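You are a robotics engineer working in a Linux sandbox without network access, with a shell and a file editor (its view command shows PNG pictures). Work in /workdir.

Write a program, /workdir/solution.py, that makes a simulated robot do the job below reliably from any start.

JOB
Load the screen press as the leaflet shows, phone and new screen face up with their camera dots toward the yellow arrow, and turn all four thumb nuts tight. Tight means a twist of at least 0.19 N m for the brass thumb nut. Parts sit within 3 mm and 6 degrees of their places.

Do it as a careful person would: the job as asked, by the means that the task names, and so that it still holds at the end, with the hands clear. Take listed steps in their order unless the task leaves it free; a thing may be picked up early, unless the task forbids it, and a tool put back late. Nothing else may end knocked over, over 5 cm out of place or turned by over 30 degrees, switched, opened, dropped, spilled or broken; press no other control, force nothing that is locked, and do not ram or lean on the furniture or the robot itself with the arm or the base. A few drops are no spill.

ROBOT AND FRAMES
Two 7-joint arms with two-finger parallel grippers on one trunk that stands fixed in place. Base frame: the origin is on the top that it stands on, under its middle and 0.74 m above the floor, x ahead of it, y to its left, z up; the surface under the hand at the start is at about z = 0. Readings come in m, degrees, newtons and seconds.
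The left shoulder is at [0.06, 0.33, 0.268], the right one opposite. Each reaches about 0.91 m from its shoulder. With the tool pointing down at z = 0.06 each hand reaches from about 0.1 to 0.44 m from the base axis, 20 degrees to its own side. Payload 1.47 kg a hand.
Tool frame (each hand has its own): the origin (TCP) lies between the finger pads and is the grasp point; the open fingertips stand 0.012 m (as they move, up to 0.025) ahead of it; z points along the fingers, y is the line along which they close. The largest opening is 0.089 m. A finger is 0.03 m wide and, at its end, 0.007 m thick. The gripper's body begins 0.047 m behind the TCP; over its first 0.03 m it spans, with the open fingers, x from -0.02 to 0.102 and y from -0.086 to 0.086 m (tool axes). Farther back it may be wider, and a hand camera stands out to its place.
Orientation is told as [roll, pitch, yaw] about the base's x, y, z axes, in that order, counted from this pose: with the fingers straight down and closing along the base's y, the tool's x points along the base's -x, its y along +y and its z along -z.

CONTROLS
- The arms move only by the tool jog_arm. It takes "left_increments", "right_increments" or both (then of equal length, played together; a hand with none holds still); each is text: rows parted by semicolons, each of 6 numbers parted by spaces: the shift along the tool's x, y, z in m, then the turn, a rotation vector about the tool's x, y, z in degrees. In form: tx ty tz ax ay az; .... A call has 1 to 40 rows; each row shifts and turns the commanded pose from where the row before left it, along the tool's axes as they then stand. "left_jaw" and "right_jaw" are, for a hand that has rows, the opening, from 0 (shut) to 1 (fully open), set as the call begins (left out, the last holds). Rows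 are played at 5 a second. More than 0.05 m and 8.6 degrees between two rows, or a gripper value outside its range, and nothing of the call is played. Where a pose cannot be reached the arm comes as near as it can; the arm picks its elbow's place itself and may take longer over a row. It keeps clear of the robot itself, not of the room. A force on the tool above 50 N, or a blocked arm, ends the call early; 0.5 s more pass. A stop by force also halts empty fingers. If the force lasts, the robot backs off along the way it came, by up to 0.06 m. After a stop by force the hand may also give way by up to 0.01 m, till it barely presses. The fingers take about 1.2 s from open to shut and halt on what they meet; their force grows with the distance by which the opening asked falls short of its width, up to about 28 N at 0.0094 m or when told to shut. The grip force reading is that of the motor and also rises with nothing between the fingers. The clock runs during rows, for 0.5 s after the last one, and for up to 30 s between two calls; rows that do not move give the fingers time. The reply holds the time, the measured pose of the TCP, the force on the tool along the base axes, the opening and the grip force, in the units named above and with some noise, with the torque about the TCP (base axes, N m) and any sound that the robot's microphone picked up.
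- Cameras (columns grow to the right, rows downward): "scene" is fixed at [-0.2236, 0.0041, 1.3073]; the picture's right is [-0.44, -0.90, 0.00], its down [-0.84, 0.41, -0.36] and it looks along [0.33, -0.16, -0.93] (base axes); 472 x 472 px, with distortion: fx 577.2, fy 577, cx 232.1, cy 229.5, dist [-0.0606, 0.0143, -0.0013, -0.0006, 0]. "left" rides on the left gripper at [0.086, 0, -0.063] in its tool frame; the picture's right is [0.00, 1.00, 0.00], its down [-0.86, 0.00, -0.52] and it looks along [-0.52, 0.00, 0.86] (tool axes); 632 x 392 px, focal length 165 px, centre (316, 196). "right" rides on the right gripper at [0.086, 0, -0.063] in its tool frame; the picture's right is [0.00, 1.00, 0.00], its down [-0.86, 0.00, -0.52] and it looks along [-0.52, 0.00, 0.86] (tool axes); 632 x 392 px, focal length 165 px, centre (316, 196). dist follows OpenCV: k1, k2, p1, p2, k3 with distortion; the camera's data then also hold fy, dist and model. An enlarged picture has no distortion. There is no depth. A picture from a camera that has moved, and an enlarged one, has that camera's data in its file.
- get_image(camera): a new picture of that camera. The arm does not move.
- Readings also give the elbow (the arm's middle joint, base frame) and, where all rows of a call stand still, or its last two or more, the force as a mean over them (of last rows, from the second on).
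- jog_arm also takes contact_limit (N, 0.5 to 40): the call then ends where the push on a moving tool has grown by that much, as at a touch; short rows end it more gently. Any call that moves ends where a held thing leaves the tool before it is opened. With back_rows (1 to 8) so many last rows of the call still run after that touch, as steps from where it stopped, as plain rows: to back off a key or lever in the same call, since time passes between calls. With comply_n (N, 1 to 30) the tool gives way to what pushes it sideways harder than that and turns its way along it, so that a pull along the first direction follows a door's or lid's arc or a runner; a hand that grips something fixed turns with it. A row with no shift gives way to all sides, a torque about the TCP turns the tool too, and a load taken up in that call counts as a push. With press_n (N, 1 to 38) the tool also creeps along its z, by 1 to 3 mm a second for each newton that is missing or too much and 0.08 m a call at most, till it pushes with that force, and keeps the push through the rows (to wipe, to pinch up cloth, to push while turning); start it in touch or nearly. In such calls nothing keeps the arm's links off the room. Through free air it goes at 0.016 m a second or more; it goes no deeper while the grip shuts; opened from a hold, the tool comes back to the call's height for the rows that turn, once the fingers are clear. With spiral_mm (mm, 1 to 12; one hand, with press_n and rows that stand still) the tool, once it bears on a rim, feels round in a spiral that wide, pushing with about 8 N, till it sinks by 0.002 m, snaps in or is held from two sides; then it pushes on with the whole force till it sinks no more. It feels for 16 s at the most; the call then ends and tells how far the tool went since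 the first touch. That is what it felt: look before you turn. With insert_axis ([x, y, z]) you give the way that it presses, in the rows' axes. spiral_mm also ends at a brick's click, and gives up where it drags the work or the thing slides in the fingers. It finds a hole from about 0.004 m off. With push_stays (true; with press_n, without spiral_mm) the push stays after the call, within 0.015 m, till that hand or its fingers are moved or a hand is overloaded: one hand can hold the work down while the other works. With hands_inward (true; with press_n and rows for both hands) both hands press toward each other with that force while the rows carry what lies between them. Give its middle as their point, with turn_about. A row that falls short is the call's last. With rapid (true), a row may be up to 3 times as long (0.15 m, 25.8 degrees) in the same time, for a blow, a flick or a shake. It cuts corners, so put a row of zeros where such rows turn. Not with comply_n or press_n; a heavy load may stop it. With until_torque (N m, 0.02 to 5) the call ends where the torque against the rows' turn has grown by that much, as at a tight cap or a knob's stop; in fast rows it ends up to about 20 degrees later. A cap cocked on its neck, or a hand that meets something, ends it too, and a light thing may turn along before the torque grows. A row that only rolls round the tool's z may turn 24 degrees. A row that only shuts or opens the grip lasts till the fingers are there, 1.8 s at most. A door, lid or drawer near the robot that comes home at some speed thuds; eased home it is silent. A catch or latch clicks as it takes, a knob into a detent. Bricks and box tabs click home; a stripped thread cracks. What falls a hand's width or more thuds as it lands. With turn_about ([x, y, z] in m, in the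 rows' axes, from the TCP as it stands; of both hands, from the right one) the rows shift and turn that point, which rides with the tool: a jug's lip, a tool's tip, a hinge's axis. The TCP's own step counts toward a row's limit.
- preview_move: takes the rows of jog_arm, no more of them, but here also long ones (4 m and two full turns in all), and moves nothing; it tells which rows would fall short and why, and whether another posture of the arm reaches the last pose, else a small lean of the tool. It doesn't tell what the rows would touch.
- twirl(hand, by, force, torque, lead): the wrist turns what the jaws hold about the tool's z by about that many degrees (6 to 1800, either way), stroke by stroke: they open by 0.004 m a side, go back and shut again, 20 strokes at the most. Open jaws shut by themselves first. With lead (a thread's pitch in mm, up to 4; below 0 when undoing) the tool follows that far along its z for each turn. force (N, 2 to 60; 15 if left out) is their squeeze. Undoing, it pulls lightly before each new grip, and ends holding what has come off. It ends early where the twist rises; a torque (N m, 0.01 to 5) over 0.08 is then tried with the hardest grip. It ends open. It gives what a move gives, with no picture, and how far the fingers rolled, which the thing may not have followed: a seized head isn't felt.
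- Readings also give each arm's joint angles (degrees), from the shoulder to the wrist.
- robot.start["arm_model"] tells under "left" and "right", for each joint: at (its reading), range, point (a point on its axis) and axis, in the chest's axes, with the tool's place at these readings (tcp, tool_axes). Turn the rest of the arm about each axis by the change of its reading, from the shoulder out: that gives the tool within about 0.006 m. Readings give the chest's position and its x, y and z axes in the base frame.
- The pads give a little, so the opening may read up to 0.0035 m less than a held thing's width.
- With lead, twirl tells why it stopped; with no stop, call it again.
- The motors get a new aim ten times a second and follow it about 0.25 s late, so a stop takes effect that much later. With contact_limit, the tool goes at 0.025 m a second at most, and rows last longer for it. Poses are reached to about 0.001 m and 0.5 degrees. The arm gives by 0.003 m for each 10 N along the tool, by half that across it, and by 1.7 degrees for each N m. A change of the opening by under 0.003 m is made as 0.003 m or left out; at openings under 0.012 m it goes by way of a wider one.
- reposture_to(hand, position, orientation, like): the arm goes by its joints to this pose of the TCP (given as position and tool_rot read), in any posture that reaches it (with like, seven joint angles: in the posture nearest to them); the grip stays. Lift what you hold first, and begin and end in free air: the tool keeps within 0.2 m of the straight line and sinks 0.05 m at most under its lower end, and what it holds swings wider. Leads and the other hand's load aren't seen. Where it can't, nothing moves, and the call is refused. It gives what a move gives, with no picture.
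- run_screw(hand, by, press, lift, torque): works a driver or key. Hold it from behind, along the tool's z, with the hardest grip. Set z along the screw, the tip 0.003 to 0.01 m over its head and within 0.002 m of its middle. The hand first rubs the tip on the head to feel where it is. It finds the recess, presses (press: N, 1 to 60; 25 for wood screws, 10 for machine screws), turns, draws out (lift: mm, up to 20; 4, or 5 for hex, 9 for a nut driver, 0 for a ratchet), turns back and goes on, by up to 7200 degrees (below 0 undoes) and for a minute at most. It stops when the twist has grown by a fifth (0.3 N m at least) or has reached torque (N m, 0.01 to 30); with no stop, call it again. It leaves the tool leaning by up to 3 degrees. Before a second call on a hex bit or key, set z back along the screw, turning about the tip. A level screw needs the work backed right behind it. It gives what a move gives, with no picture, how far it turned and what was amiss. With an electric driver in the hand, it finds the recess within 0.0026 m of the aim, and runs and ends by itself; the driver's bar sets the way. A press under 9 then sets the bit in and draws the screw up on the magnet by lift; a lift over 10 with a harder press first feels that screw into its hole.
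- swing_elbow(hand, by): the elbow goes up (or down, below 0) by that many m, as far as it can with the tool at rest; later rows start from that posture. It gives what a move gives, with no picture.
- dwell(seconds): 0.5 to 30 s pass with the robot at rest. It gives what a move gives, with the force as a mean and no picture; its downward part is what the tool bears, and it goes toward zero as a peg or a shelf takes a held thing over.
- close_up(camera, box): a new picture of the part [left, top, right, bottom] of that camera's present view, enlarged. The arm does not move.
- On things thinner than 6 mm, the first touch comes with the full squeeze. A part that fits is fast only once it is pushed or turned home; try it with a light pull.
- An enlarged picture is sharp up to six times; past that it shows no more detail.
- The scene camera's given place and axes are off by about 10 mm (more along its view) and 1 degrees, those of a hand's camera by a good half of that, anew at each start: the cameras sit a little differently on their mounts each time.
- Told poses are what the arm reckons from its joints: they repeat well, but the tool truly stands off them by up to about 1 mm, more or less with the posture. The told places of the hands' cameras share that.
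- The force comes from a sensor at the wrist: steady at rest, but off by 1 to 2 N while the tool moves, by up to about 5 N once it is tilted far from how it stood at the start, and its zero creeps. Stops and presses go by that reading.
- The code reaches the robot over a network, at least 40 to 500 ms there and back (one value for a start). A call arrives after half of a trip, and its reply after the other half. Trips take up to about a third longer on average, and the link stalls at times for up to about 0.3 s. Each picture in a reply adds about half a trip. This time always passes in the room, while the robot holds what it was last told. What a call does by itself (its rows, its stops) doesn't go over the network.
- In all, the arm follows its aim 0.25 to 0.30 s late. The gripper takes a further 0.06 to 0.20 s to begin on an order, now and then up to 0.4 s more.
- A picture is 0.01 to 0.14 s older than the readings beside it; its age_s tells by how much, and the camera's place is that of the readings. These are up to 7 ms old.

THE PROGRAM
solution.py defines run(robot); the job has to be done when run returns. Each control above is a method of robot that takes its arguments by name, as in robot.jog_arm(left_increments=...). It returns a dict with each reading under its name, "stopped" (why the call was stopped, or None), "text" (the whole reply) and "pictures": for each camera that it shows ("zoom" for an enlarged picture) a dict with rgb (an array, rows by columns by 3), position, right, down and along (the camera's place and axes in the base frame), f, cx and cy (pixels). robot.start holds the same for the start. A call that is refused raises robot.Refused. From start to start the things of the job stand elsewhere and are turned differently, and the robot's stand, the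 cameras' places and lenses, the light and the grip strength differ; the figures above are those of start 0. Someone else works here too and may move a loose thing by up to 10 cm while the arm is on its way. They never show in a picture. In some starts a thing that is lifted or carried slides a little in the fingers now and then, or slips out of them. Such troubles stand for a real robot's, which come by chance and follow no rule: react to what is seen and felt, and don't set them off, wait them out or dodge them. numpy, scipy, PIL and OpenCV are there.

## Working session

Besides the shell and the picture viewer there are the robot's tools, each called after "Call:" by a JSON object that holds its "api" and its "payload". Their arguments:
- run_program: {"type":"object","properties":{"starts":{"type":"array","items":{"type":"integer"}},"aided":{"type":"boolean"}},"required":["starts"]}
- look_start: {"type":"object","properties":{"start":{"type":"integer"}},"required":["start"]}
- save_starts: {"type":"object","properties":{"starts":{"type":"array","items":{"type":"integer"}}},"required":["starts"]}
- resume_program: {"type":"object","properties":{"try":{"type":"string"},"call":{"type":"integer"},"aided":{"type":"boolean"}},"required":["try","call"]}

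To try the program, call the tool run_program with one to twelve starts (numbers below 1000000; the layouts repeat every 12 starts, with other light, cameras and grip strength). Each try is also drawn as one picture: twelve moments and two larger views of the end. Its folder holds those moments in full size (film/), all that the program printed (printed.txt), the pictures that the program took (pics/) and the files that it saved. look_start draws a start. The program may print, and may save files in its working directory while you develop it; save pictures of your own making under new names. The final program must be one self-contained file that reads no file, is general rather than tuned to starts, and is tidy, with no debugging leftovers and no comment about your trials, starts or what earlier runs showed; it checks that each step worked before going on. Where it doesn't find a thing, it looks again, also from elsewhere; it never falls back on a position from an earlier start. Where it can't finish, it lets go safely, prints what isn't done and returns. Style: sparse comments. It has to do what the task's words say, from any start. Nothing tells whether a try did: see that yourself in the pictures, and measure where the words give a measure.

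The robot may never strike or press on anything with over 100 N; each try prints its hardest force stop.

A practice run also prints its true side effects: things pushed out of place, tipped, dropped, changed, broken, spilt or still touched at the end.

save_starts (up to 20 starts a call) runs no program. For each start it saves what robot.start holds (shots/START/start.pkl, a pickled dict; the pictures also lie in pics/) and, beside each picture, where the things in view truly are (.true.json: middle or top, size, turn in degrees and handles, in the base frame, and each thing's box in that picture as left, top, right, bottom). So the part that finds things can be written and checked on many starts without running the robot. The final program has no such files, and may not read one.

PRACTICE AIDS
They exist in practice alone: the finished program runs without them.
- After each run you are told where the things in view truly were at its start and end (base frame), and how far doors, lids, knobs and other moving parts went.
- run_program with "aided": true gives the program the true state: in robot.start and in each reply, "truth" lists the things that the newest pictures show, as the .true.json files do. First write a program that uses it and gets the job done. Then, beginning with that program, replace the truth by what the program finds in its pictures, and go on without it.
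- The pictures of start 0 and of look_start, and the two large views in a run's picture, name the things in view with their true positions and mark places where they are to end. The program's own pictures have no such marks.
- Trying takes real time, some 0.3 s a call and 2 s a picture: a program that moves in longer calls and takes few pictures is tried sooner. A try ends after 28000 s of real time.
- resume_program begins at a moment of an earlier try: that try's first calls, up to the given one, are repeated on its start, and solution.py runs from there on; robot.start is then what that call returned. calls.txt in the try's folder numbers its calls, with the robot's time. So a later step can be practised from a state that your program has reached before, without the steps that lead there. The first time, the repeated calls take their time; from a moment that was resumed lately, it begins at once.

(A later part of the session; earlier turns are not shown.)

```bash
cd /workdir; cat src/e_job.py | head -520
```

```text
# ---------------------------------------------------------------- grips

Approach = collections.namedtuple('Approach', 'arm p R opening postures')
BITE = {PEG: .015, SLEEVE: .013, NUT: .005}
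SMALL_LEANS, LARGE_LEANS = (5, -5, 9, -9), (-18, 18, -30, -42, -55)


def grip_pose(part, side, lean):
    """The tool's pose for gripping a part across its width."""
    kind, R = part.kind, tool_axes(side, lean)
    corner = .012 * np.clip(lean / 35, -1, 1) * (abs(lean) > 10)
    bite = BITE.get(kind, min(.001, kind.height - .0037)) if part.upright else 0
    lowest = TRAY * (part.foot > TRAY / 2) + .001 + (.015 - abs(corner)) * abs(level(lean)[1])
    return Pose(np.r_[part.p[:2], max(part.foot + bite, lowest)] - R @ [corner, 0, tip_depth(kind.width)], R)


def hover_over(p, R):
    """Where the tool waits for a pose: a little above it, and from there back along the fingers."""
    near = p + .025 * UP
    return near + R[:, 2] * (max(HOVER, p[2] + .055) - near[2]) / R[2, 2]


def finger_room(pose, opening, parts):
    P = pose.p + np.r_[finger_points(opening), body_points(opening)] @ pose.R.T
    return min([part.distance(P).min() for part in parts if np.linalg.norm(part.p - pose.p) < .25], default=1.)


def zoom_for(kind, near):
    return (3.6 if near else 2.4) if kind.round else (1.2 if near else 1.7)


class Hand(Arm):
    """An arm with its camera, its own measure of the press, and the part that it holds, in the tool's frame."""

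    def __init__(self, robot, name, room):
        super().__init__(robot, name, room)
        self.eye = Eye(self)
        self.usual = PLAIN_WRISTS if name == 'left' else FOLDED_WRISTS
        self.press = self.held = self.first_sight = None

    def hold(self, part):
        self.held = part
        self.load = np.empty((0, 3)) if part is None else part.at(part.kind.hull[::3])

    def approach(self, pose, opening, wrists):
        """The postures from which the tool can go down to a pose; or None."""
        p, R = pose
        found = []
        for swivel in wrists:
            for q in self.postures(hover_over(p, R), R, [swivel], opening):
                below = [k for at in (p + .025 * UP, p) for k in self.postures(at, R, [swivel], opening)]
                if sum(np.abs(k - q).max() < 45 for k in below) == 2:
                    found.append(q)
            if found:
                return Approach(self, p, R, opening, found)

    def can_go(self, *places):
        """Whether the robot itself finds a way by these places in reach."""
        rows = '; '.join('%.5f %.5f %.5f 0 0 0' % tuple((b - a) @ self.R) for a, b in zip((self.p,) + places, places))
        text = self.robot.preview_move(**{self.name + '_increments': rows})['text']
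        if 'fall short' in text: log('preview', text[:300])  #DEV
        return 'fall short' not in text

    def second_sight(self, at, zoom):
        """A view with the hand rolled aside, if there is room for that."""
        for roll in (80, -80, 50, -50):
            q = self.q + np.r_[np.zeros(6), roll]
            if abs(q[6]) < 165 and self.way_is_free(self.q, q) and self.swing(q):
                return [self.eye.look(at, zoom)]
        return []

    def sight_held(self, reach=.003):
        """The held part as the camera shows it now, in the tool's frame."""
        part = self.held.within(self)
        view = self.eye.look(part.p, zoom_for(part.kind, True))
        freedom = (.003, .0005, .0005, 0, .02, 0) if part.kind.round else (.003, .0005, .002, .005, .05, .01)
        seen = fit(self.held.within(view.tool), [view], reach, freedom, self.R)
        held = seen.seen_from(view.tool)
        held.match = seen.match
        log('   held', ((held.p - self.held.p) * 1e3).round(2), Rotation.from_matrix(held.R @ self.held.R.T).as_rotvec(degrees=True).round(1), round(held.match, 2), self.opening)  #DEV
        KEPT[-1]['held'] = (self.held.kind.name, self.held.p, self.held.R)  #DEV
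        return held

    def grips_still(self):
        self.rest()
        return self.opening > self.held.kind.width - .0037

    def has_slid(self):
        if not self.grips_still():
            raise Trouble('the %s has slipped out' % self.held.kind.name)
        self.sight_held()
        return False


# ---------------------------------------------------------------- the job

def places():
    """Where the parts belong, in the frame of the press and in the order of the leaflet."""
    yield from (Part(PEG, hole + (PEG.height / 2 - .01) * UP) for hole in HOLES)
    top = 0
    for kind in SHEETS:
        yield Part(kind, (top + kind.height / 2) * UP)
        top += kind.height
    yield from (Part(SLEEVE, stud + SLEEVE.height / 2 * UP) for stud in STUDS)
    yield from (Part(BAR, [x, 0, top + BAR.height / 2], turn(UP, 90)) for x in STUDS[:2, 0])
    yield from (Part(NUT, stud + (top + BAR.height + NUT.height / 2) * UP) for stud in STUDS)
    yield Part(TOKEN, PIN + TOKEN.height / 2 * UP)


OUTLOOKS = {'left': [(.28, -.08), (.28, .14), (.13, .12)],
            'right': [(.36, -.54), (.19, -.52), (.28, -.27), (.13, -.16)]}
TWIST, THREAD = .27, .006


class Job:
    def __init__(self, robot):
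        self.robot, self.room = robot, Room()
        self.left, self.right = self.arms = [Hand(robot, name, self.room) for name in SHOULDER]
        self.left.other, self.right.other = self.right, self.left
        self.todo, self.fitted = list(places()), []
        self.loose, self.failed, self.overview = [], [], []
        self.last = np.array([.3, -.5, 0])

    def use(self, arm):
        arm.other.park()
        return arm

    def fixtures(self, arm):
        return [arm.press] + [part.within(arm.press) for part in [Part(STUD, stud) for stud in STUDS] + self.fitted]

    # -------- looking round

    def survey(self):
        first = [View(self.robot.start['pictures'][arm.name], arm.eye) for arm in self.arms]
        self.room.leaflet = find_leaflet(first)
        for arm in self.arms:
            self.use(arm)
            TAG[0] = 'survey'  #DEV
            views = [view for x, y in OUTLOOKS[arm.name] for view in self.look_from(arm, [x, y, .2], 0)]
            balance(arm.eye, views)
            self.overview += views
            self.measure_press(arm)
        for view in first + self.overview:
            view.correct()
        self.room.leaflet = find_leaflet(first)
        self.note(self.overview, KINDS)

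    def look_from(self, arm, p, side, at=None, zoom=1.6, wrists=None):
        for some in [wrists] if wrists else [arm.usual, WRISTS]:
            postures = arm.postures(p, tool_axes(side), some)
            if postures:
                try:
                    arm.travel(postures)
                    return [arm.eye.look(at, zoom)]
                except Unreachable:
                    pass
        return []

    def measure_press(self, arm):
        found = [pair[0] for pair in map(find_press, self.overview) if pair]
        press = arm.other.press or max(found, key=lambda part: part.match, default=None)
        if press is None:
            raise Trouble('the press is not to be seen')
        views = []
        TAG[0] = 'press'  #DEV
        for k in range(8):
            aside = .04 * level(135 * k + 45)
            for shift in aside, -aside, .05 * level(-60 * SENSE[arm.name]):
                if len(views) <= k:
                    p = press.p + shift + (.105 + .04 * (k % 2)) * UP
                    views += self.look_from(arm, p, 45 * k, press.p, 1.8, arm.usual[:1])
        arm.press = calibrate(arm.eye, views)

    def note(self, views, kinds, fallen=False):
        """Bring the list of loose parts up to date from these views; returns the parts seen."""
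        found = recognise(views, self.room, kinds, self.fixtures(views[0].eye.arm), fallen)
        found = [new for new in found if not any(new.covers(old) for old in self.loose
                                                 if old.kind is not new.kind and not old.kind.round)]
        self.loose = found + [old for old in self.loose if not any(old.covers(new) for new in found)]
        return found

    def search(self, kind, near):
        """Look over the bench for a missing part, beginning where it was last seen."""
        spots = [np.array([x, y, .2]) for x in (.12, .24, .36) for y in np.arange(-.62, .25, .12)]
        TAG[0] = 'search'  #DEV
        for p in sorted(spots, key=lambda p: np.linalg.norm((p - near)[:2])):
            arm = self.use(self.left if p[1] > -.13 else self.right)
            views = []
            for side in 0, 110, 250:
                views += self.look_from(arm, p - .06 * level(side), side, p * [1, 1, 0])
            if views and any(part.kind is kind for part in self.note(views, {place.kind for place in self.todo}, True)):
                return
        raise Hopeless('no %s is to be found' % kind.name)

    # -------- planning

    def placings(self, arm, held, target, others, wrists):
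        """The ways to bring a held part to a pose, those with most room for the fingers first."""
        kind, options = held.kind, []
        for angle in range(0, 360, 10 if kind.round else 360 if kind.label else 180):
            R = turn(UP, angle) @ target.R @ held.R.T
            pose = Pose(target.p - R @ held.p, R)
            gap = min(finger_room(pose, kind.width + slack, others) for slack in (0, .005))
            if gap > .0008:
                options.append((-min(gap, .008), len(options), pose))
        for _, _, pose in sorted(options):
            way = arm.approach(pose, kind.width + .005, wrists)
            if way and not self.has_failed(arm, pose):
                yield way

    def seatings(self, arm, held, place):
        target = place.within(arm.press)
        if place.kind is NUT:
            target.p[2] += THREAD
        others = [part for part in self.fixtures(arm)[1:] if place.kind.round or part.kind.round]
        return self.placings(arm, held, target, others, arm.usual)

    def has_failed(self, arm, pose):
        return any(way.arm is arm and np.linalg.norm(way.p - pose.p) < .012
                   and Rotation.from_matrix(way.R.T @ pose.R).magnitude() < .15 for way in self.failed)

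    def grips(self, arm, part, leans):
        """The ways to grip a part, the better ones first."""
        kind, options = part.kind, []
        others = [other for other in self.loose if other is not part] + self.fixtures(arm)
        axis = heading(part.R[:, 0 if part.upright else 2])
        for side, lean in itertools.product(range(0, 360, 15) if kind.round and part.upright else (axis, axis + 180), leans):
            pose = grip_pose(part, side, lean)
            gap, slack = max((min(finger_room(pose, kind.width + slack, others), slack / 2), slack) for slack in (.013, .008))
            if gap > .0025 and not self.has_failed(arm, pose):
                cost = abs(lean) / 10 - gap * 1000 + abs(wrap(side - heading(arm.R[:, 0]))) / 180
                options.append((cost, len(options), pose, kind.width + slack))
        for wrists in arm.usual, WRISTS:
            for _, _, pose, opening in sorted(options):
                way = arm.approach(pose, opening, wrists)
                if way:
                    yield way

    def plan_grip(self, part, place):
        """A way to grip a part, and whether the part can go straight to its place so."""
        arms = sorted(self.arms, key=lambda arm: np.linalg.norm(part.p - SHOULDER[arm.name]) + .05 * (arm is self.right))
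        if part.upright:
            for leans, arm in itertools.product([(0,)] + [SMALL_LEANS] * (part.kind is not NUT), arms):
                for way in itertools.islice(self.grips(self.use(arm), part, leans), 4):
                    if any(self.seatings(arm, part.seen_from(way), place)):
                        return way, True
        for arm in arms:
            for way in self.grips(self.use(arm), part, (0,) + SMALL_LEANS[2:] + LARGE_LEANS):
                return way, False
        raise Unreachable('no way to grip the %s' % part.kind.name)

    # -------- picking up

    def go_over(self, way):
        arm = way.arm
        try:
            if arm.held is None and arm.opening > way.opening:
                arm.grip(way.opening)
            arm.travel(way.postures)
            if arm.held is None and abs(arm.jaw - way.opening) > .002:
                arm.grip(way.opening)
            if not arm.can_go(way.p + .025 * UP, way.p):
                raise Unreachable('the %s arm would fall short' % arm.name)
        except Unreachable:
            self.failed.append(way)
            raise

    def examine(self, part, way):
        """Look at a part from two sides; returns it as now seen, and the views."""
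        arm, kind = way.arm, part.kind
        self.go_over(way)
        TAG[0] = 'hover ' + kind.name  #DEV
        views = [arm.eye.look(part.p, zoom_for(kind, False))] + arm.second_sight(part.p, zoom_for(kind, False))
        self.loose.remove(part)
        kinds = {place.kind for place in self.todo if place.kind.round or place.kind is kind}
        found = [new for new in self.note(views, kinds, not part.upright) if new.kind is kind and new.covers(part)]
        if not found:
            found = [refine(part, views, .005, True)]
            if found[0].match < .55 or not looks_right(views[0], found[0]):
                raise Trouble('the %s is not where it was' % kind.name)
            self.loose += found
        return found[0], views

    def pick(self, part, place):
        """Take a part up; tells whether it can go straight to its place."""
        kind, seen_by = part.kind, None
        for _ in range(4):
            way, direct = self.plan_grip(part, place)
            if way.arm is seen_by and min(np.abs(q - way.arm.q)[:6].max() for q in way.postures) < 20:
                break
            old = part  #DEV
            (part, views), seen_by = self.examine(part, way), way.arm
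            log('  seen', way.arm.name, part.p.round(4), ((part.p - old.p) * 1e3).round(1), round(part.match, 2), len(views))  #DEV
        arm, side, lean = way.arm, heading(way.R[:, 0]), -math.degrees(math.asin(way.R[2, 0]))
        self.go_over(way)
        arm.go(way.p + (part.at(kind.hull)[:, 2].max() + .035 - way.p[2]) * UP, way.R)
        TAG[0] = 'near ' + kind.name  #DEV
        view = arm.eye.look(part.p, zoom_for(kind, True))
        check, seen = fit(part, [view], .004, (.01, .01, .0005, 0, 0, .2)), fit(part, views + [view], .002, (.003, .003, .0005, 0, 0, .1))
        log('  near', round(side), round(lean), direct, ((check.p - part.p) * 1e3).round(1), round(check.match, 2), ((seen.p - part.p) * 1e3).round(1), round(seen.match, 2), arm.q.round())  #DEV
        if check.match < .45 or np.linalg.norm((check.p - part.p)[:2]) > .003:
            raise Trouble('the %s has moved' % kind.name)
        if not (kind.round and part.upright):
            side += wrap(heading(seen.R[:, 0]) - heading(part.R[:, 0]))
        p, R = grip_pose(seen, side, lean)
        arm.settle(np.r_[p[:2], arm.p[2]], R, .0004)
        if arm.move(p, R, contact_limit=4):
            self.failed.append(way)
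            raise Trouble('the fingers meet something beside the %s' % kind.name)
        arm.settle(p, R)
        held = seen.seen_from(arm)
        arm.grip(kind.width - (.005 if kind.height < .005 else .0065))
        if not -.0036 < arm.opening - kind.width < .0015:
            arm.grip(way.opening)
            self.failed.append(way)
            raise Trouble('the fingers do not close on the %s' % kind.name)
        if not (kind.round and part.upright):
            axis = held.R[:, 0 if part.upright else 2]
            held.R = Rotation.align_vectors(axis * [1, 0, 1], axis)[0].as_matrix() @ held.R
        held.p[1] = 0
        arm.hold(held)
        self.loose.remove(part)
        TAG[0] = 'gripped ' + kind.name  #DEV
        arm.first_sight = arm.sight_held()
        self.rise(arm)
        TAG[0] = 'lifted ' + kind.name  #DEV
        arm.sight_held()  #DEV
        return arm, direct

    def rise(self, arm):
        """Leave the parts below by the way of the approach, first drawing a load away from what overhangs it."""
        if arm.p[2] > HOVER - .005:
            return
        p, R = arm.p + .007 * UP, arm.R
        if arm.held and not arm.held.kind.round:
            def room(shift):
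                path = np.linspace(p + shift, hover_over(p + shift, R), 12)
                return min(arm.hand_clearance(path[:, None] + arm.load @ R.T).min(), .008)

            shift = max((d * level(heading(R[:, 0])) for d in (0, .01, -.01, .02, -.02, .03, -.03)), key=room)
            if shift.any():
                arm.move(p, R)
                arm.move(p + shift, R, contact_limit=5)
        p = arm.p
        reply = arm.follow([p + .008 * UP, p + .025 * UP, *np.linspace(p + .025 * UP, hover_over(p, R), 4)[1:]], [R] * 5)
        if reply['stopped']:
            raise Trouble(reply['stopped'])

    # -------- setting down

    def free_spots(self, arm):
        """Patches of bare bench, those near the press first."""
        spots = np.array([[x, y, 0] for x in np.arange(.2, .42, .02) for y in np.arange(-.62, .2, .02)])
        gaps = [part.distance(spots) for part in self.loose + [arm.press]] + [self.room.leaflet_distance(spots) - .01]
        gaps += [np.linalg.norm(spots - base * [1, 1, 0], axis=1) - .16 for base in SHOULDER.values()]
        for spot in sorted(spots[np.min(gaps, 0) > .04], key=lambda spot: np.linalg.norm(spot - arm.press.p)):
            patch = spot + np.r_[circle(.012), circle(.03)]
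            tones = [view.sample(view.pixel(patch)) for view in self.overview if view.sees(patch).all()]
            if any(np.linalg.norm(some[:, 1:], axis=1).max() < .18 for some in tones):
                yield spot

    def set_aside(self, arm):
        """Stand the held part on the bare bench, to be gripped anew."""
        kind = arm.held.kind
        for spot in itertools.islice(self.free_spots(arm), 0, 60, 3):
            target = Part(kind, spot + kind.height / 2 * UP)
            for way in self.placings(arm, arm.held, target, self.loose + self.fixtures(arm), WRISTS):
                self.go_over(way)
                arm.go(way.p + .01 * UP, way.R)
                arm.move(way.p - .004 * UP, way.R, contact_limit=2)
                log('  aside', spot, ((arm.p - way.p) * 1e3).round(1))  #DEV
                target.match = 1.
                self.loose.append(target)
                return self.release(arm, kind.width + .008)
        raise Trouble('there is no room to set the %s down' % kind.name)

    def release(self, arm, opening):
        arm.grip(opening)
        arm.hold(None)
        self.rise(arm)

    def seat(self, arm, place):
        kind = place.kind
        guide = {PEG: BED, TOKEN: BED + .012, SLEEVE: STUD_TOP, BAR: STUD_TOP, NUT: STUD_TOP}.get(kind, BED + .021)
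        for attempt in range(5):
            way = next(self.seatings(arm, arm.held, place), None)
            if way is None:
                raise Trouble('no way to seat the %s' % kind.name)
            self.go_over(way)
            TAG[0] = 'carried ' + kind.name  #DEV
            if arm.has_slid():
                continue
            p, R = way.p + .001 * bool(attempt) * level(120 * attempt), way.R
            entry = max(guide + .003 - arm.held.within(way).foot, .004)
            arm.go(p + (entry + .004) * UP, R)
            arm.settle(p + entry * UP, R, .0004)
            if self.lower(arm, p, R, kind):
                break
            self.rise(arm)
        else:
            raise Trouble('the %s does not go in' % kind.name)
        log('  seated', round(heading(R[:, 0])), arm.q.round())  #DEV
        if kind is NUT:
            arm.hold(None)
            self.tighten(arm)
        self.release(arm, way.opening)
        TAG[0] = 'check ' + kind.name  #DEV
        target = place.within(arm.press)
        seen = fit(target, [arm.eye.look(target.p, zoom_for(kind, False))], .003, (.003, .003, .0005, 0, 0, .05))
        log('  check', ((seen.p - target.p) * 1e3).round(1), round(seen.match, 2), 't', arm.reply['t'])  #DEV

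    def lower(self, arm, p, R, kind):
        """Lower a held part, feeling for its way in; tells whether it got home."""
        arm.rest()
        idle, aim = arm.force, p.copy()
        for _ in range(4):
            arm.move(aim - .0015 * UP, R, contact_limit=3, rest=0)
            arm.rest()
            push = (arm.force - idle) * [1, 1, 0]
            log('   lower', ((arm.p - p) * 1e3).round(2), (arm.force - idle).round(1))  #DEV
            if kind not in SHEETS and arm.p[2] - p[2] > .0005:
                arm.jog([np.zeros(6)] * 2, press_n=8, spiral_mm=5, insert_axis=(-arm.R[2]).tolist())
                log('   spiral', ((arm.p - p) * 1e3).round(2), arm.force.round(1), str(arm.reply['stopped'])[30:90])  #DEV
                return arm.p[2] - p[2] < .0015
            if arm.p[2] - p[2] < (.0035 if kind.height < .005 else .002):
                return True
            if np.linalg.norm(push) < .6:
                return False
            aim[:2] = arm.p[:2] + .0008 * unit(push)[:2]
            arm.move(np.r_[aim[:2], arm.p[2] + .001], R)
        return False

    def tighten(self, arm):
        for _ in range(10):
            reply = arm.read(self.robot.twirl(hand=arm.name, by=1080, force=15, torque=TWIST, lead=1.))
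            log('   twirl', arm.p, arm.q.round(), reply['text'].split('chest axes')[-1].split('\n')[1:], arm.torque)  #DEV
            if 'torque asked' in reply['text']:
                break
        arm.jaw = arm.opening

    def recover(self):
        """After a trouble, get both hands free and up."""
        for arm in self.arms:
            if arm.held and not arm.grips_still():
                log('LOST', arm.held.kind.name, arm.p)  #DEV
                TAG[0] = 'lost'  #DEV
                arm.eye.look(arm.p * [1, 1, 0])  #DEV
                self.last = arm.p
                arm.hold(None)
            self.rise(arm)
            if arm.held:
                self.set_aside(arm)

    def fit_next(self):
        place = self.todo[0]
        kind = place.kind
        for _ in range(10):
            try:
                self.recover()
                parts = [part for part in self.loose if part.kind is kind]
                if not parts:
                    self.search(kind, self.last)
                    continue
                part = min(parts, key=lambda part: part.p[1] + (part.match < .62) if kind.round else -part.match)
                self.last = part.p
                log(kind.name, part.p.round(3), round(part.match, 2), 'call', CALLS[0])  #DEV
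                arm, direct = self.pick(part, place)
                if direct:
                    self.seat(arm, place)
                    self.fitted.append(self.todo.pop(0))
                    return
            except Trouble as trouble:
                log('TROUBLE', trouble)  #DEV
        raise Hopeless('the %s does not go in' % kind.name)


def run(robot):
    robot = Counted(robot)  #DEV
    job = Job(robot)
    try:
        if not restore(job):  #DEV
            job.survey()
        while job.todo:
            snapshot(job)  #DEV
            job.fit_next()
        for arm in job.arms:
            arm.park()
    except (Trouble, Hopeless) as trouble:
        print('Not done:', trouble)
    finally:  #DEV
        dump()  #DEV
```

```bash
cd /workdir; cat src/b_camera.py src/c_parts.py
```

```text
# ---------------------------------------------------------------- cameras

def picture_axes(picture):
    return Rotation.from_matrix(np.array([picture['right'], picture['down'], picture['along']], float).T).as_matrix()


class Eye:
    """A hand's camera, with the correction (shift and turn) of its told place and of its colours."""

    def __init__(self, arm):
        picture = arm.robot.start['pictures'][arm.name]
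        self.arm = arm
        self.size = np.array(picture['rgb'].shape[1::-1])
        self.f, self.centre = picture['f'], np.array([picture['cx'], picture['cy']])
        self.place = (picture['position'] - arm.p) @ arm.R
        self.axes = arm.R.T @ picture_axes(picture)
        self.offset = np.zeros(6)
        self.gains = np.ones(3, np.float32)

    def look(self, at=None, zoom=1.6):
        """An enlarged picture round a point, or of what lies under the camera."""
        arm, half = self.arm, self.size / zoom / 2
        middle = self.centre * [1, 0]
        if at is not None:
            d = ((at - arm.p) @ arm.R - self.place) @ self.axes - self.offset[:3]
            middle = self.centre + self.f * d[:2] / max(d[2], .01)
        middle = np.clip(middle, half, self.size - half)
        reply = arm.robot.close_up(camera=arm.name, box=np.r_[middle - half, middle + half].round(2).tolist())
        self.truth = reply.get('truth')  #DEV
        return View(reply['pictures']['zoom'], self)


def balance(eye, views):
    """Set the camera's colours so that the bench is grey."""
    rgb = np.concatenate([view.rgb[::4, ::4].reshape(-1, 3) for view in views]) + 1.
    rgb = rgb[(rgb.min(1) > 35) & (rgb.max(1) < 230)]
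    eye.gains = np.median(rgb.mean(1, keepdims=True) / rgb, 0).astype(np.float32)
    for view in views:
        view.__dict__.pop('tones', None)


class View:
    """A picture and the camera that took it."""

    def __init__(self, picture, eye):
        self.eye = eye
        self.rgb = picture['rgb']
        self.f, self.centre = picture['f'], np.array([picture['cx'], picture['cy']]) - .5
        self.told = np.array(picture['position'], float), picture_axes(picture)
        R = self.told[1] @ eye.axes.T
        self.tool, self.opening = Pose(self.told[0] - R @ eye.place, R), eye.arm.opening
        self.correct()
        keep(self)  #DEV

    def correct(self):
        (p, R), offset = self.told, self.eye.offset
        self.p, self.R = p + R @ offset[:3], R @ Rotation.from_rotvec(offset[3:]).as_matrix()
        return self

    def tones(self):
        """Lightness, red against green and yellow against blue, as logarithms, which shadows change little."""
        logs = np.log(cv2.GaussianBlur(self.rgb * self.eye.gains, (0, 0), .7) + 8)
        return logs @ np.array([[1 / 3, 1, .5], [1 / 3, -1, .5], [1 / 3, 0, -1]], np.float32)

    def pixel(self, P):
        d = (P - self.p) @ self.R
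        return self.centre + self.f * d[..., :2] / np.maximum(d[..., 2:], 1e-3)

    def point(self, uv, z):
        """Where the ray through a pixel meets the height z."""
        ray = np.concatenate([uv - self.centre, np.full_like(uv[..., :1], self.f)], -1) @ self.R.T
        return self.p + ray * (z - self.p[2]) / np.minimum(ray[..., 2:], -1e-3)

    def grain(self, P):
        """The size of a pixel at a point."""
        return (P - self.p) @ self.R[:, 2] / self.f

    def sees(self, P):
        """Whether points are in the picture and not behind the gripper."""
        uv = self.pixel(P)
        seen = ((uv > 2) & (uv < np.array(self.rgb.shape[1::-1]) - 3)).all(-1)
        (p, R), opening = self.tool, self.opening
        camera, d = (self.p - p) @ R, (P - self.p) @ R
        for x in (.016, 0, -.016):
            share = (x - camera[0]) / np.minimum(d[..., 0], -1e-6)
            y, z = np.abs(camera[1] + share * d[..., 1]) - opening / 2, camera[2] + share * d[..., 2] - tip_depth(opening)
            seen &= ~((share < 1) & (z < .001) & ((y > .0005) & (y < .009 - .5 * z) | (z < -.055)))
        return seen

    def sample(self, uv):
        grid = uv.reshape(len(uv), -1, 2).astype(np.float32)
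        return cv2.remap(self.tones, grid, None, cv2.INTER_LINEAR, borderMode=cv2.BORDER_REPLICATE).reshape(*uv.shape[:-1], 3)


# ---------------------------------------------------------------- shapes and their outlines

def circle(radius, z=0., count=24):
    return np.array([radius * level(360 * k / count) + z * UP for k in range(count)])


def solid(*profile):
    return np.concatenate([circle(radius, z) for radius, z in profile])


def slab(length, width, corner, *heights):
    rim = [corner * level(a) + np.sign(level(quarter + 45)) * [length / 2 - corner, width / 2 - corner, 0]
           for quarter in range(0, 360, 90) for a in range(quarter, quarter + 91, 30)]
    return np.concatenate([rim + z * UP for z in heights])


class Kind:
    """A sort of part. Its hull is round its middle, with z up; `hue` is its angle in the plane of the tones."""

    def __init__(self, name, count, hull, hue=None, rest=0., label=None):
        self.name, self.count, self.hull, self.hue, self.rest, self.label = name, count, hull, hue, rest, label
        self.length, self.width, self.height = np.ptp(hull, axis=0)
        self.round = self.length < 1.1 * self.width
        self.tint = None if hue is None else np.r_[0, level(hue)[:2]]


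def sheet(name, height, hue=None, label=None):
    return Kind(name, 1, slab(.124, .058, .008, -height / 2, height / 2), hue, RISER, label)


RED, ORANGE, YELLOW = 35, 60, 84
LIGHT = np.array([1., 0, 0])
TRAY, RISER = .005, .013
CAMERA_DOT = circle(.0046) + [.0517, 0, 0]
PEG = Kind('red peg', 4, solid((.003, -.0155), (.004, -.0145), (.004, .0105), (.0022, .0155)), RED)
SLEEVE = Kind('white sleeve', 4, solid((.007, -.0125), (.007, .0125)))
NUT = Kind('thumb nut', 4, solid((.006, -.0065), (.0132, -.0025), (.0132, .0065)), 77)
TOKEN = Kind('job token', 1, solid((.013, -.0025), (.013, .0025)), ORANGE, RISER)
BAR = Kind('cross bar', 2, slab(.118, .018, .003, -.004, .004), -178, RISER)
MAT = sheet('bed mat', .003, -127)
PHONE = sheet('phone', .008, label=(-.049, 0, ORANGE))
SCREEN = sheet('new screen', .002, label=(.054, -.019, RED))
PAD = sheet('cushion pad', .004, YELLOW)
PLATE = sheet('pressure plate', .008)
RING = Kind('ring', 4, circle(.0062), RED)
SHEETS = MAT, PHONE, SCREEN, PAD, PLATE
KINDS = *SHEETS, BAR, PEG, SLEEVE, NUT, TOKEN


class Part:
    def __init__(self, kind, p, R=np.eye(3)):
        self.kind, self.p, self.R = kind, np.array(p, float), R
        self.match = 0.

    def at(self, P):
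        return self.p + np.asarray(P) @ self.R.T

    def within(self, frame):
        """This part, given in the frame of another part or of a tool, in the base frame."""
        return Part(self.kind, frame.p + frame.R @ self.p, frame.R @ self.R)

    def seen_from(self, frame):
        return Part(self.kind, (self.p - frame.p) @ frame.R, frame.R.T @ self.R)

    @property
    def upright(self):
        return self.R[2, 2] > .9

    @property
    def foot(self):
        return self.at(self.kind.hull)[:, 2].min()

    def edges(self):
        """Convex sets of points whose outline shows, each with the tones that fall across it (None for any)."""
        kind = self.kind
        if kind is SLEEVE and abs(self.R[2, 2]) > .5:
            return [(kind.hull, None), (circle(.007, .0125), None), (circle(.0035, .0125), None)]
        if kind is NUT and self.upright:
            return [(kind.hull, kind.tint), (circle(.003, .0065), -LIGHT)]
        rim = kind.hull[kind.hull[:, 2] > 0] if kind in (PHONE, PLATE) else kind.hull
        return [(rim, kind.tint)] + [(CAMERA_DOT + kind.height / 2 * UP, LIGHT)] * bool(kind.label)

    def distance(self, P):
        kind = self.kind
        d = (P - self.p) @ self.R - (kind.hull[:, 2].max() - kind.height / 2) * UP
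        if kind.round:
            return post_distance(np.abs(d), np.zeros(2), kind.width / 2, kind.height / 2)
        return box_distance(d, 0, np.array([kind.length, kind.width, kind.height]) / 2)

    def covers(self, other):
        """Whether the two would take the same place on the bench."""
        return any((a.distance(b.at(np.r_[b.kind.hull * .7, np.zeros((1, 3))]) * [1, 1, 0] + a.p * UP) < 0).any()
                   for a, b in ((self, other), (other, self)))


def outline(view, P, count):
    """Points spread along the outline of a convex body, and its outward directions in the picture."""
    order = cv2.convexHull(view.pixel(P).astype(np.float32), returnPoints=False)[:, 0]
    P = P[np.r_[order, order[0]]]
    sides = np.diff(view.pixel(P), axis=0) + 1e-9
    run = np.r_[0, np.cumsum(np.linalg.norm(sides, axis=1))]
    at = (np.arange(count) + .5) / count * run[-1]
    points = np.stack([np.interp(at, run, column) for column in P.T], 1)
    outward = unit(sides[np.searchsorted(run, at) - 1][:, ::-1] * [1, -1])
    seen = view.sees(points)
    return points[seen], outward[seen]


def seek_edges(view, points, swell, outward, tint, reach):
    """How far along each direction the clearest edge lies, in pixels, and the height of its step."""
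    grain = np.median(view.grain(points))
    blur, reach = max(1., .0002 / grain), max(2., reach / grain)
    t = np.arange(-int(2 * reach + 6 * blur), int(2 * reach + 6 * blur) + 1) / 2
    tones = view.sample(view.pixel(points)[:, None] + (t[:, None] + swell) * outward[:, None])
    steps = -gaussian_filter1d(tones, 2 * blur, axis=1, order=1) * 7 * blur
    steps = np.linalg.norm(steps, axis=2) if tint is None else steps @ tint
    peaks = np.zeros_like(steps)
    peaks[:, 1:-1] = (steps[:, 1:-1] > steps[:, :-2]) & (steps[:, 1:-1] >= steps[:, 2:])
    merit = peaks * np.clip(steps, 0, .8) * np.clip(1.3 - (t / reach) ** 2, 0, None)
    k, row = merit[:, 1:-1].argmax(1) + 1, np.arange(len(points))
    a, b, c = steps[row, k - 1], steps[row, k], steps[row, k + 1]
    return t[k] + np.clip((a - c) / np.minimum(a - 2 * b + c, -1e-9), -1, 1) / 4, b * (merit[row, k] > 0)


STANDING = (.01, .01, .003, 0, 0, .2)


def fit(part, views, reach=.004, freedom=STANDING, axes=np.eye(3)):
    """The part moved onto its edges. `freedom` tells how far it may shift along and turn about `axes`."""
    loops = list(itertools.product(views, part.edges()))
    scales = np.r_[freedom, np.full(len(loops), .25)]
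    x, fitted = np.zeros(len(scales)), Part(part.kind, part.p, part.R)
    for share in (1, .7, .4, .25, .25):
        rows = []
        for k, (view, (points, tint)) in enumerate(loops):
            points, outward = outline(view, fitted.at(points), 48)
            if len(points) < 6:
                continue
            swell = x[6 + k] * scales[6 + k]
            miss, step = seek_edges(view, points, swell, outward, tint, reach * share)
            ways = [np.broadcast_to(a, points.shape) for a in axes.T] + [np.cross(a, points - fitted.p) for a in axes.T]
            slopes = ((view.pixel(points + 1e-5 * np.array(ways)) - view.pixel(points)) * outward).sum(2).T * 1e5
            slack = np.maximum(.8, .0003 / view.grain(points))
            rows.append(np.c_[miss / slack, step, np.c_[slopes, np.eye(len(loops))[[k] * len(points)]] / slack[:, None]])
        if not rows:
            return fitted
        rows = np.concatenate(rows)
        miss, step, J, change = rows[:, 0], rows[:, 1], rows[:, 2:] * scales, np.zeros(len(x))
        for width in (8, 4, 2, 1.5, 1.5):
            weight = np.clip(step / .3, 0, 1) / (1 + ((miss - J @ change) / width) ** 2) ** 2
            change = np.linalg.solve(J.T * weight @ J + np.eye(len(x)), J.T * weight @ miss - x)
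        x += change
        fitted.p = part.p + axes @ (x * scales)[:3]
        fitted.R = Rotation.from_rotvec(axes @ (x * scales)[3:6]).as_matrix() @ part.R
    support = np.clip(step / .2 - .25, 0, 1) * np.exp(-((miss - J @ change) / 1.5) ** 2)
    fitted.match = support.sum() / max(len(support), .75 * 48 * len(loops))
    return fitted


def has_hue(tones, hue, least=.55):
    along, across = np.moveaxis(tones[..., 1:] @ turn(UP, hue)[:2, :2], -1, 0)
    return (along > least) & (np.abs(across) < .16 * along + .02)


def blobs(view, hue, z, least=.55):
    """Middle, length, width and heading of the patches of a hue, taken to lie at the height z."""
    mask = has_hue(view.tones, hue, least).astype(np.uint8)
    for contour in cv2.findContours(mask, cv2.RETR_EXTERNAL, cv2.CHAIN_APPROX_NONE)[0]:
        if len(contour) > 7:
            P = view.point(contour[:, 0].astype(float), z)
            middle, sides, angle = cv2.minAreaRect(P[:, :2].astype(np.float32) * 1000)
            yield np.r_[np.array(middle) / 1000, z], max(sides) / 1000, min(sides) / 1000, angle + 90 * (sides[1] > sides[0])


# ---------------------------------------------------------------- the press

BED = .016
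HOLES = np.array([[-.0665, -.018, 0], [-.026, -.0335, 0], [.026, .0335, 0], [.0665, .018, 0]])
STUDS = np.array([[-.045, -.049, 0], [.045, -.049, 0], [-.045, .049, 0], [.045, .049, 0]])
STUD_TOP = .0625
PIN = np.array([-.08, .042, 0])
ARROW = np.array([.079, -.01, 0])
PRESS = Kind('press', 1, slab(.19, .13, .008, -BED, 0))
STUD = Kind('stud', 4, solid((.003, BED - STUD_TOP), (.003, STUD_TOP - BED)))


def find_press(view):
    """The press, told by its four red rings and its yellow arrow, with the rings found; or None."""
    rings = np.array([p for p, length, _, _ in blobs(view, RED, BED, .22) if .008 < length < .022])
    best = None
    for a, b in itertools.permutations(rings, 2):
        scale = np.linalg.norm(a - b) / np.linalg.norm(HOLES[0] - HOLES[3])
        if abs(scale - 1) < .25:
            press = Part(PRESS, (a + b) / 2, turn(UP, heading(a - b) - heading(HOLES[0])))
            misses = np.linalg.norm(press.at(scale * HOLES)[:, None] - rings, axis=2)
            arrow = has_hue(view.sample(view.pixel(press.at(scale * ARROW + circle(.003, count=8)))), YELLOW - 3, .3)
            press.match = np.exp(-(misses.min(1) / .005) ** 2).mean()
            if arrow.mean() > .5 and press.match > (.7 if best is None else best[0].match):
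                best = press, rings[misses.argmin(1)]
    return best


def find_ring(view, p):
    return fit(Part(RING, p), [view], .0012, (.003, .003, 0, 0, 0, 0))


def calibrate(eye, views):
    """Correct the camera from views of the press; returns the press as this arm's joints tell its place."""
    found = [(view, *press) for view, press in zip(views, map(find_press, views)) if press]
    if len(found) < 3:
        raise Trouble('the %s camera does not make out the press' % eye.arm.name)
    sightings = [(view, hole, view.pixel(ring)) for view, _, rings in found for hole, ring in zip(HOLES, rings)]
    guess = found[0][1]

    def placed(x):
        eye.offset = x[:6]
        for view in views:
            view.correct()
        return Part(PRESS, guess.p + [x[6], x[7], 0], Rotation.from_rotvec(x[8:]).as_matrix() @ guess.R)

    def misses(x):
        press = placed(x)
        return np.concatenate([(view.pixel(press.at(hole)) - uv) / .4 for view, hole, uv in sightings]
                              + [x[:3] / .015, x[3:6] / .02, x[8:10] / .003])

    x = least_squares(misses, np.r_[eye.offset, np.zeros(5)], x_scale=.001, loss='soft_l1').x
    rings = [(view, hole, find_ring(view, placed(x).at(hole))) for view in views for hole in HOLES]
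    sightings = [(view, hole, view.pixel(ring.p)) for view, hole, ring in rings if ring.match > .6]
    if len(sightings) < 12:
        raise Trouble('the views of the press disagree')
    x = least_squares(misses, x, x_scale=.001, loss='soft_l1').x
    press = placed(x)
    log('calibrated', eye.arm.name, len(sightings), (x[:3] * 1e3).round(1), np.degrees(x[3:6]).round(2), press.p, round(heading(press.R[:, 0]), 2), np.degrees(x[8:10]).round(2), 'rms', (misses(x)[:-8].std() * .4).round(2))  #DEV
    calibrate.res = [(hole, view.point(uv, press.at(hole)[2]) - press.at(hole)) for view, hole, uv in sightings]  #DEV
    return Part(PRESS, press.p, turn(UP, heading(press.R[:, 0])))
```

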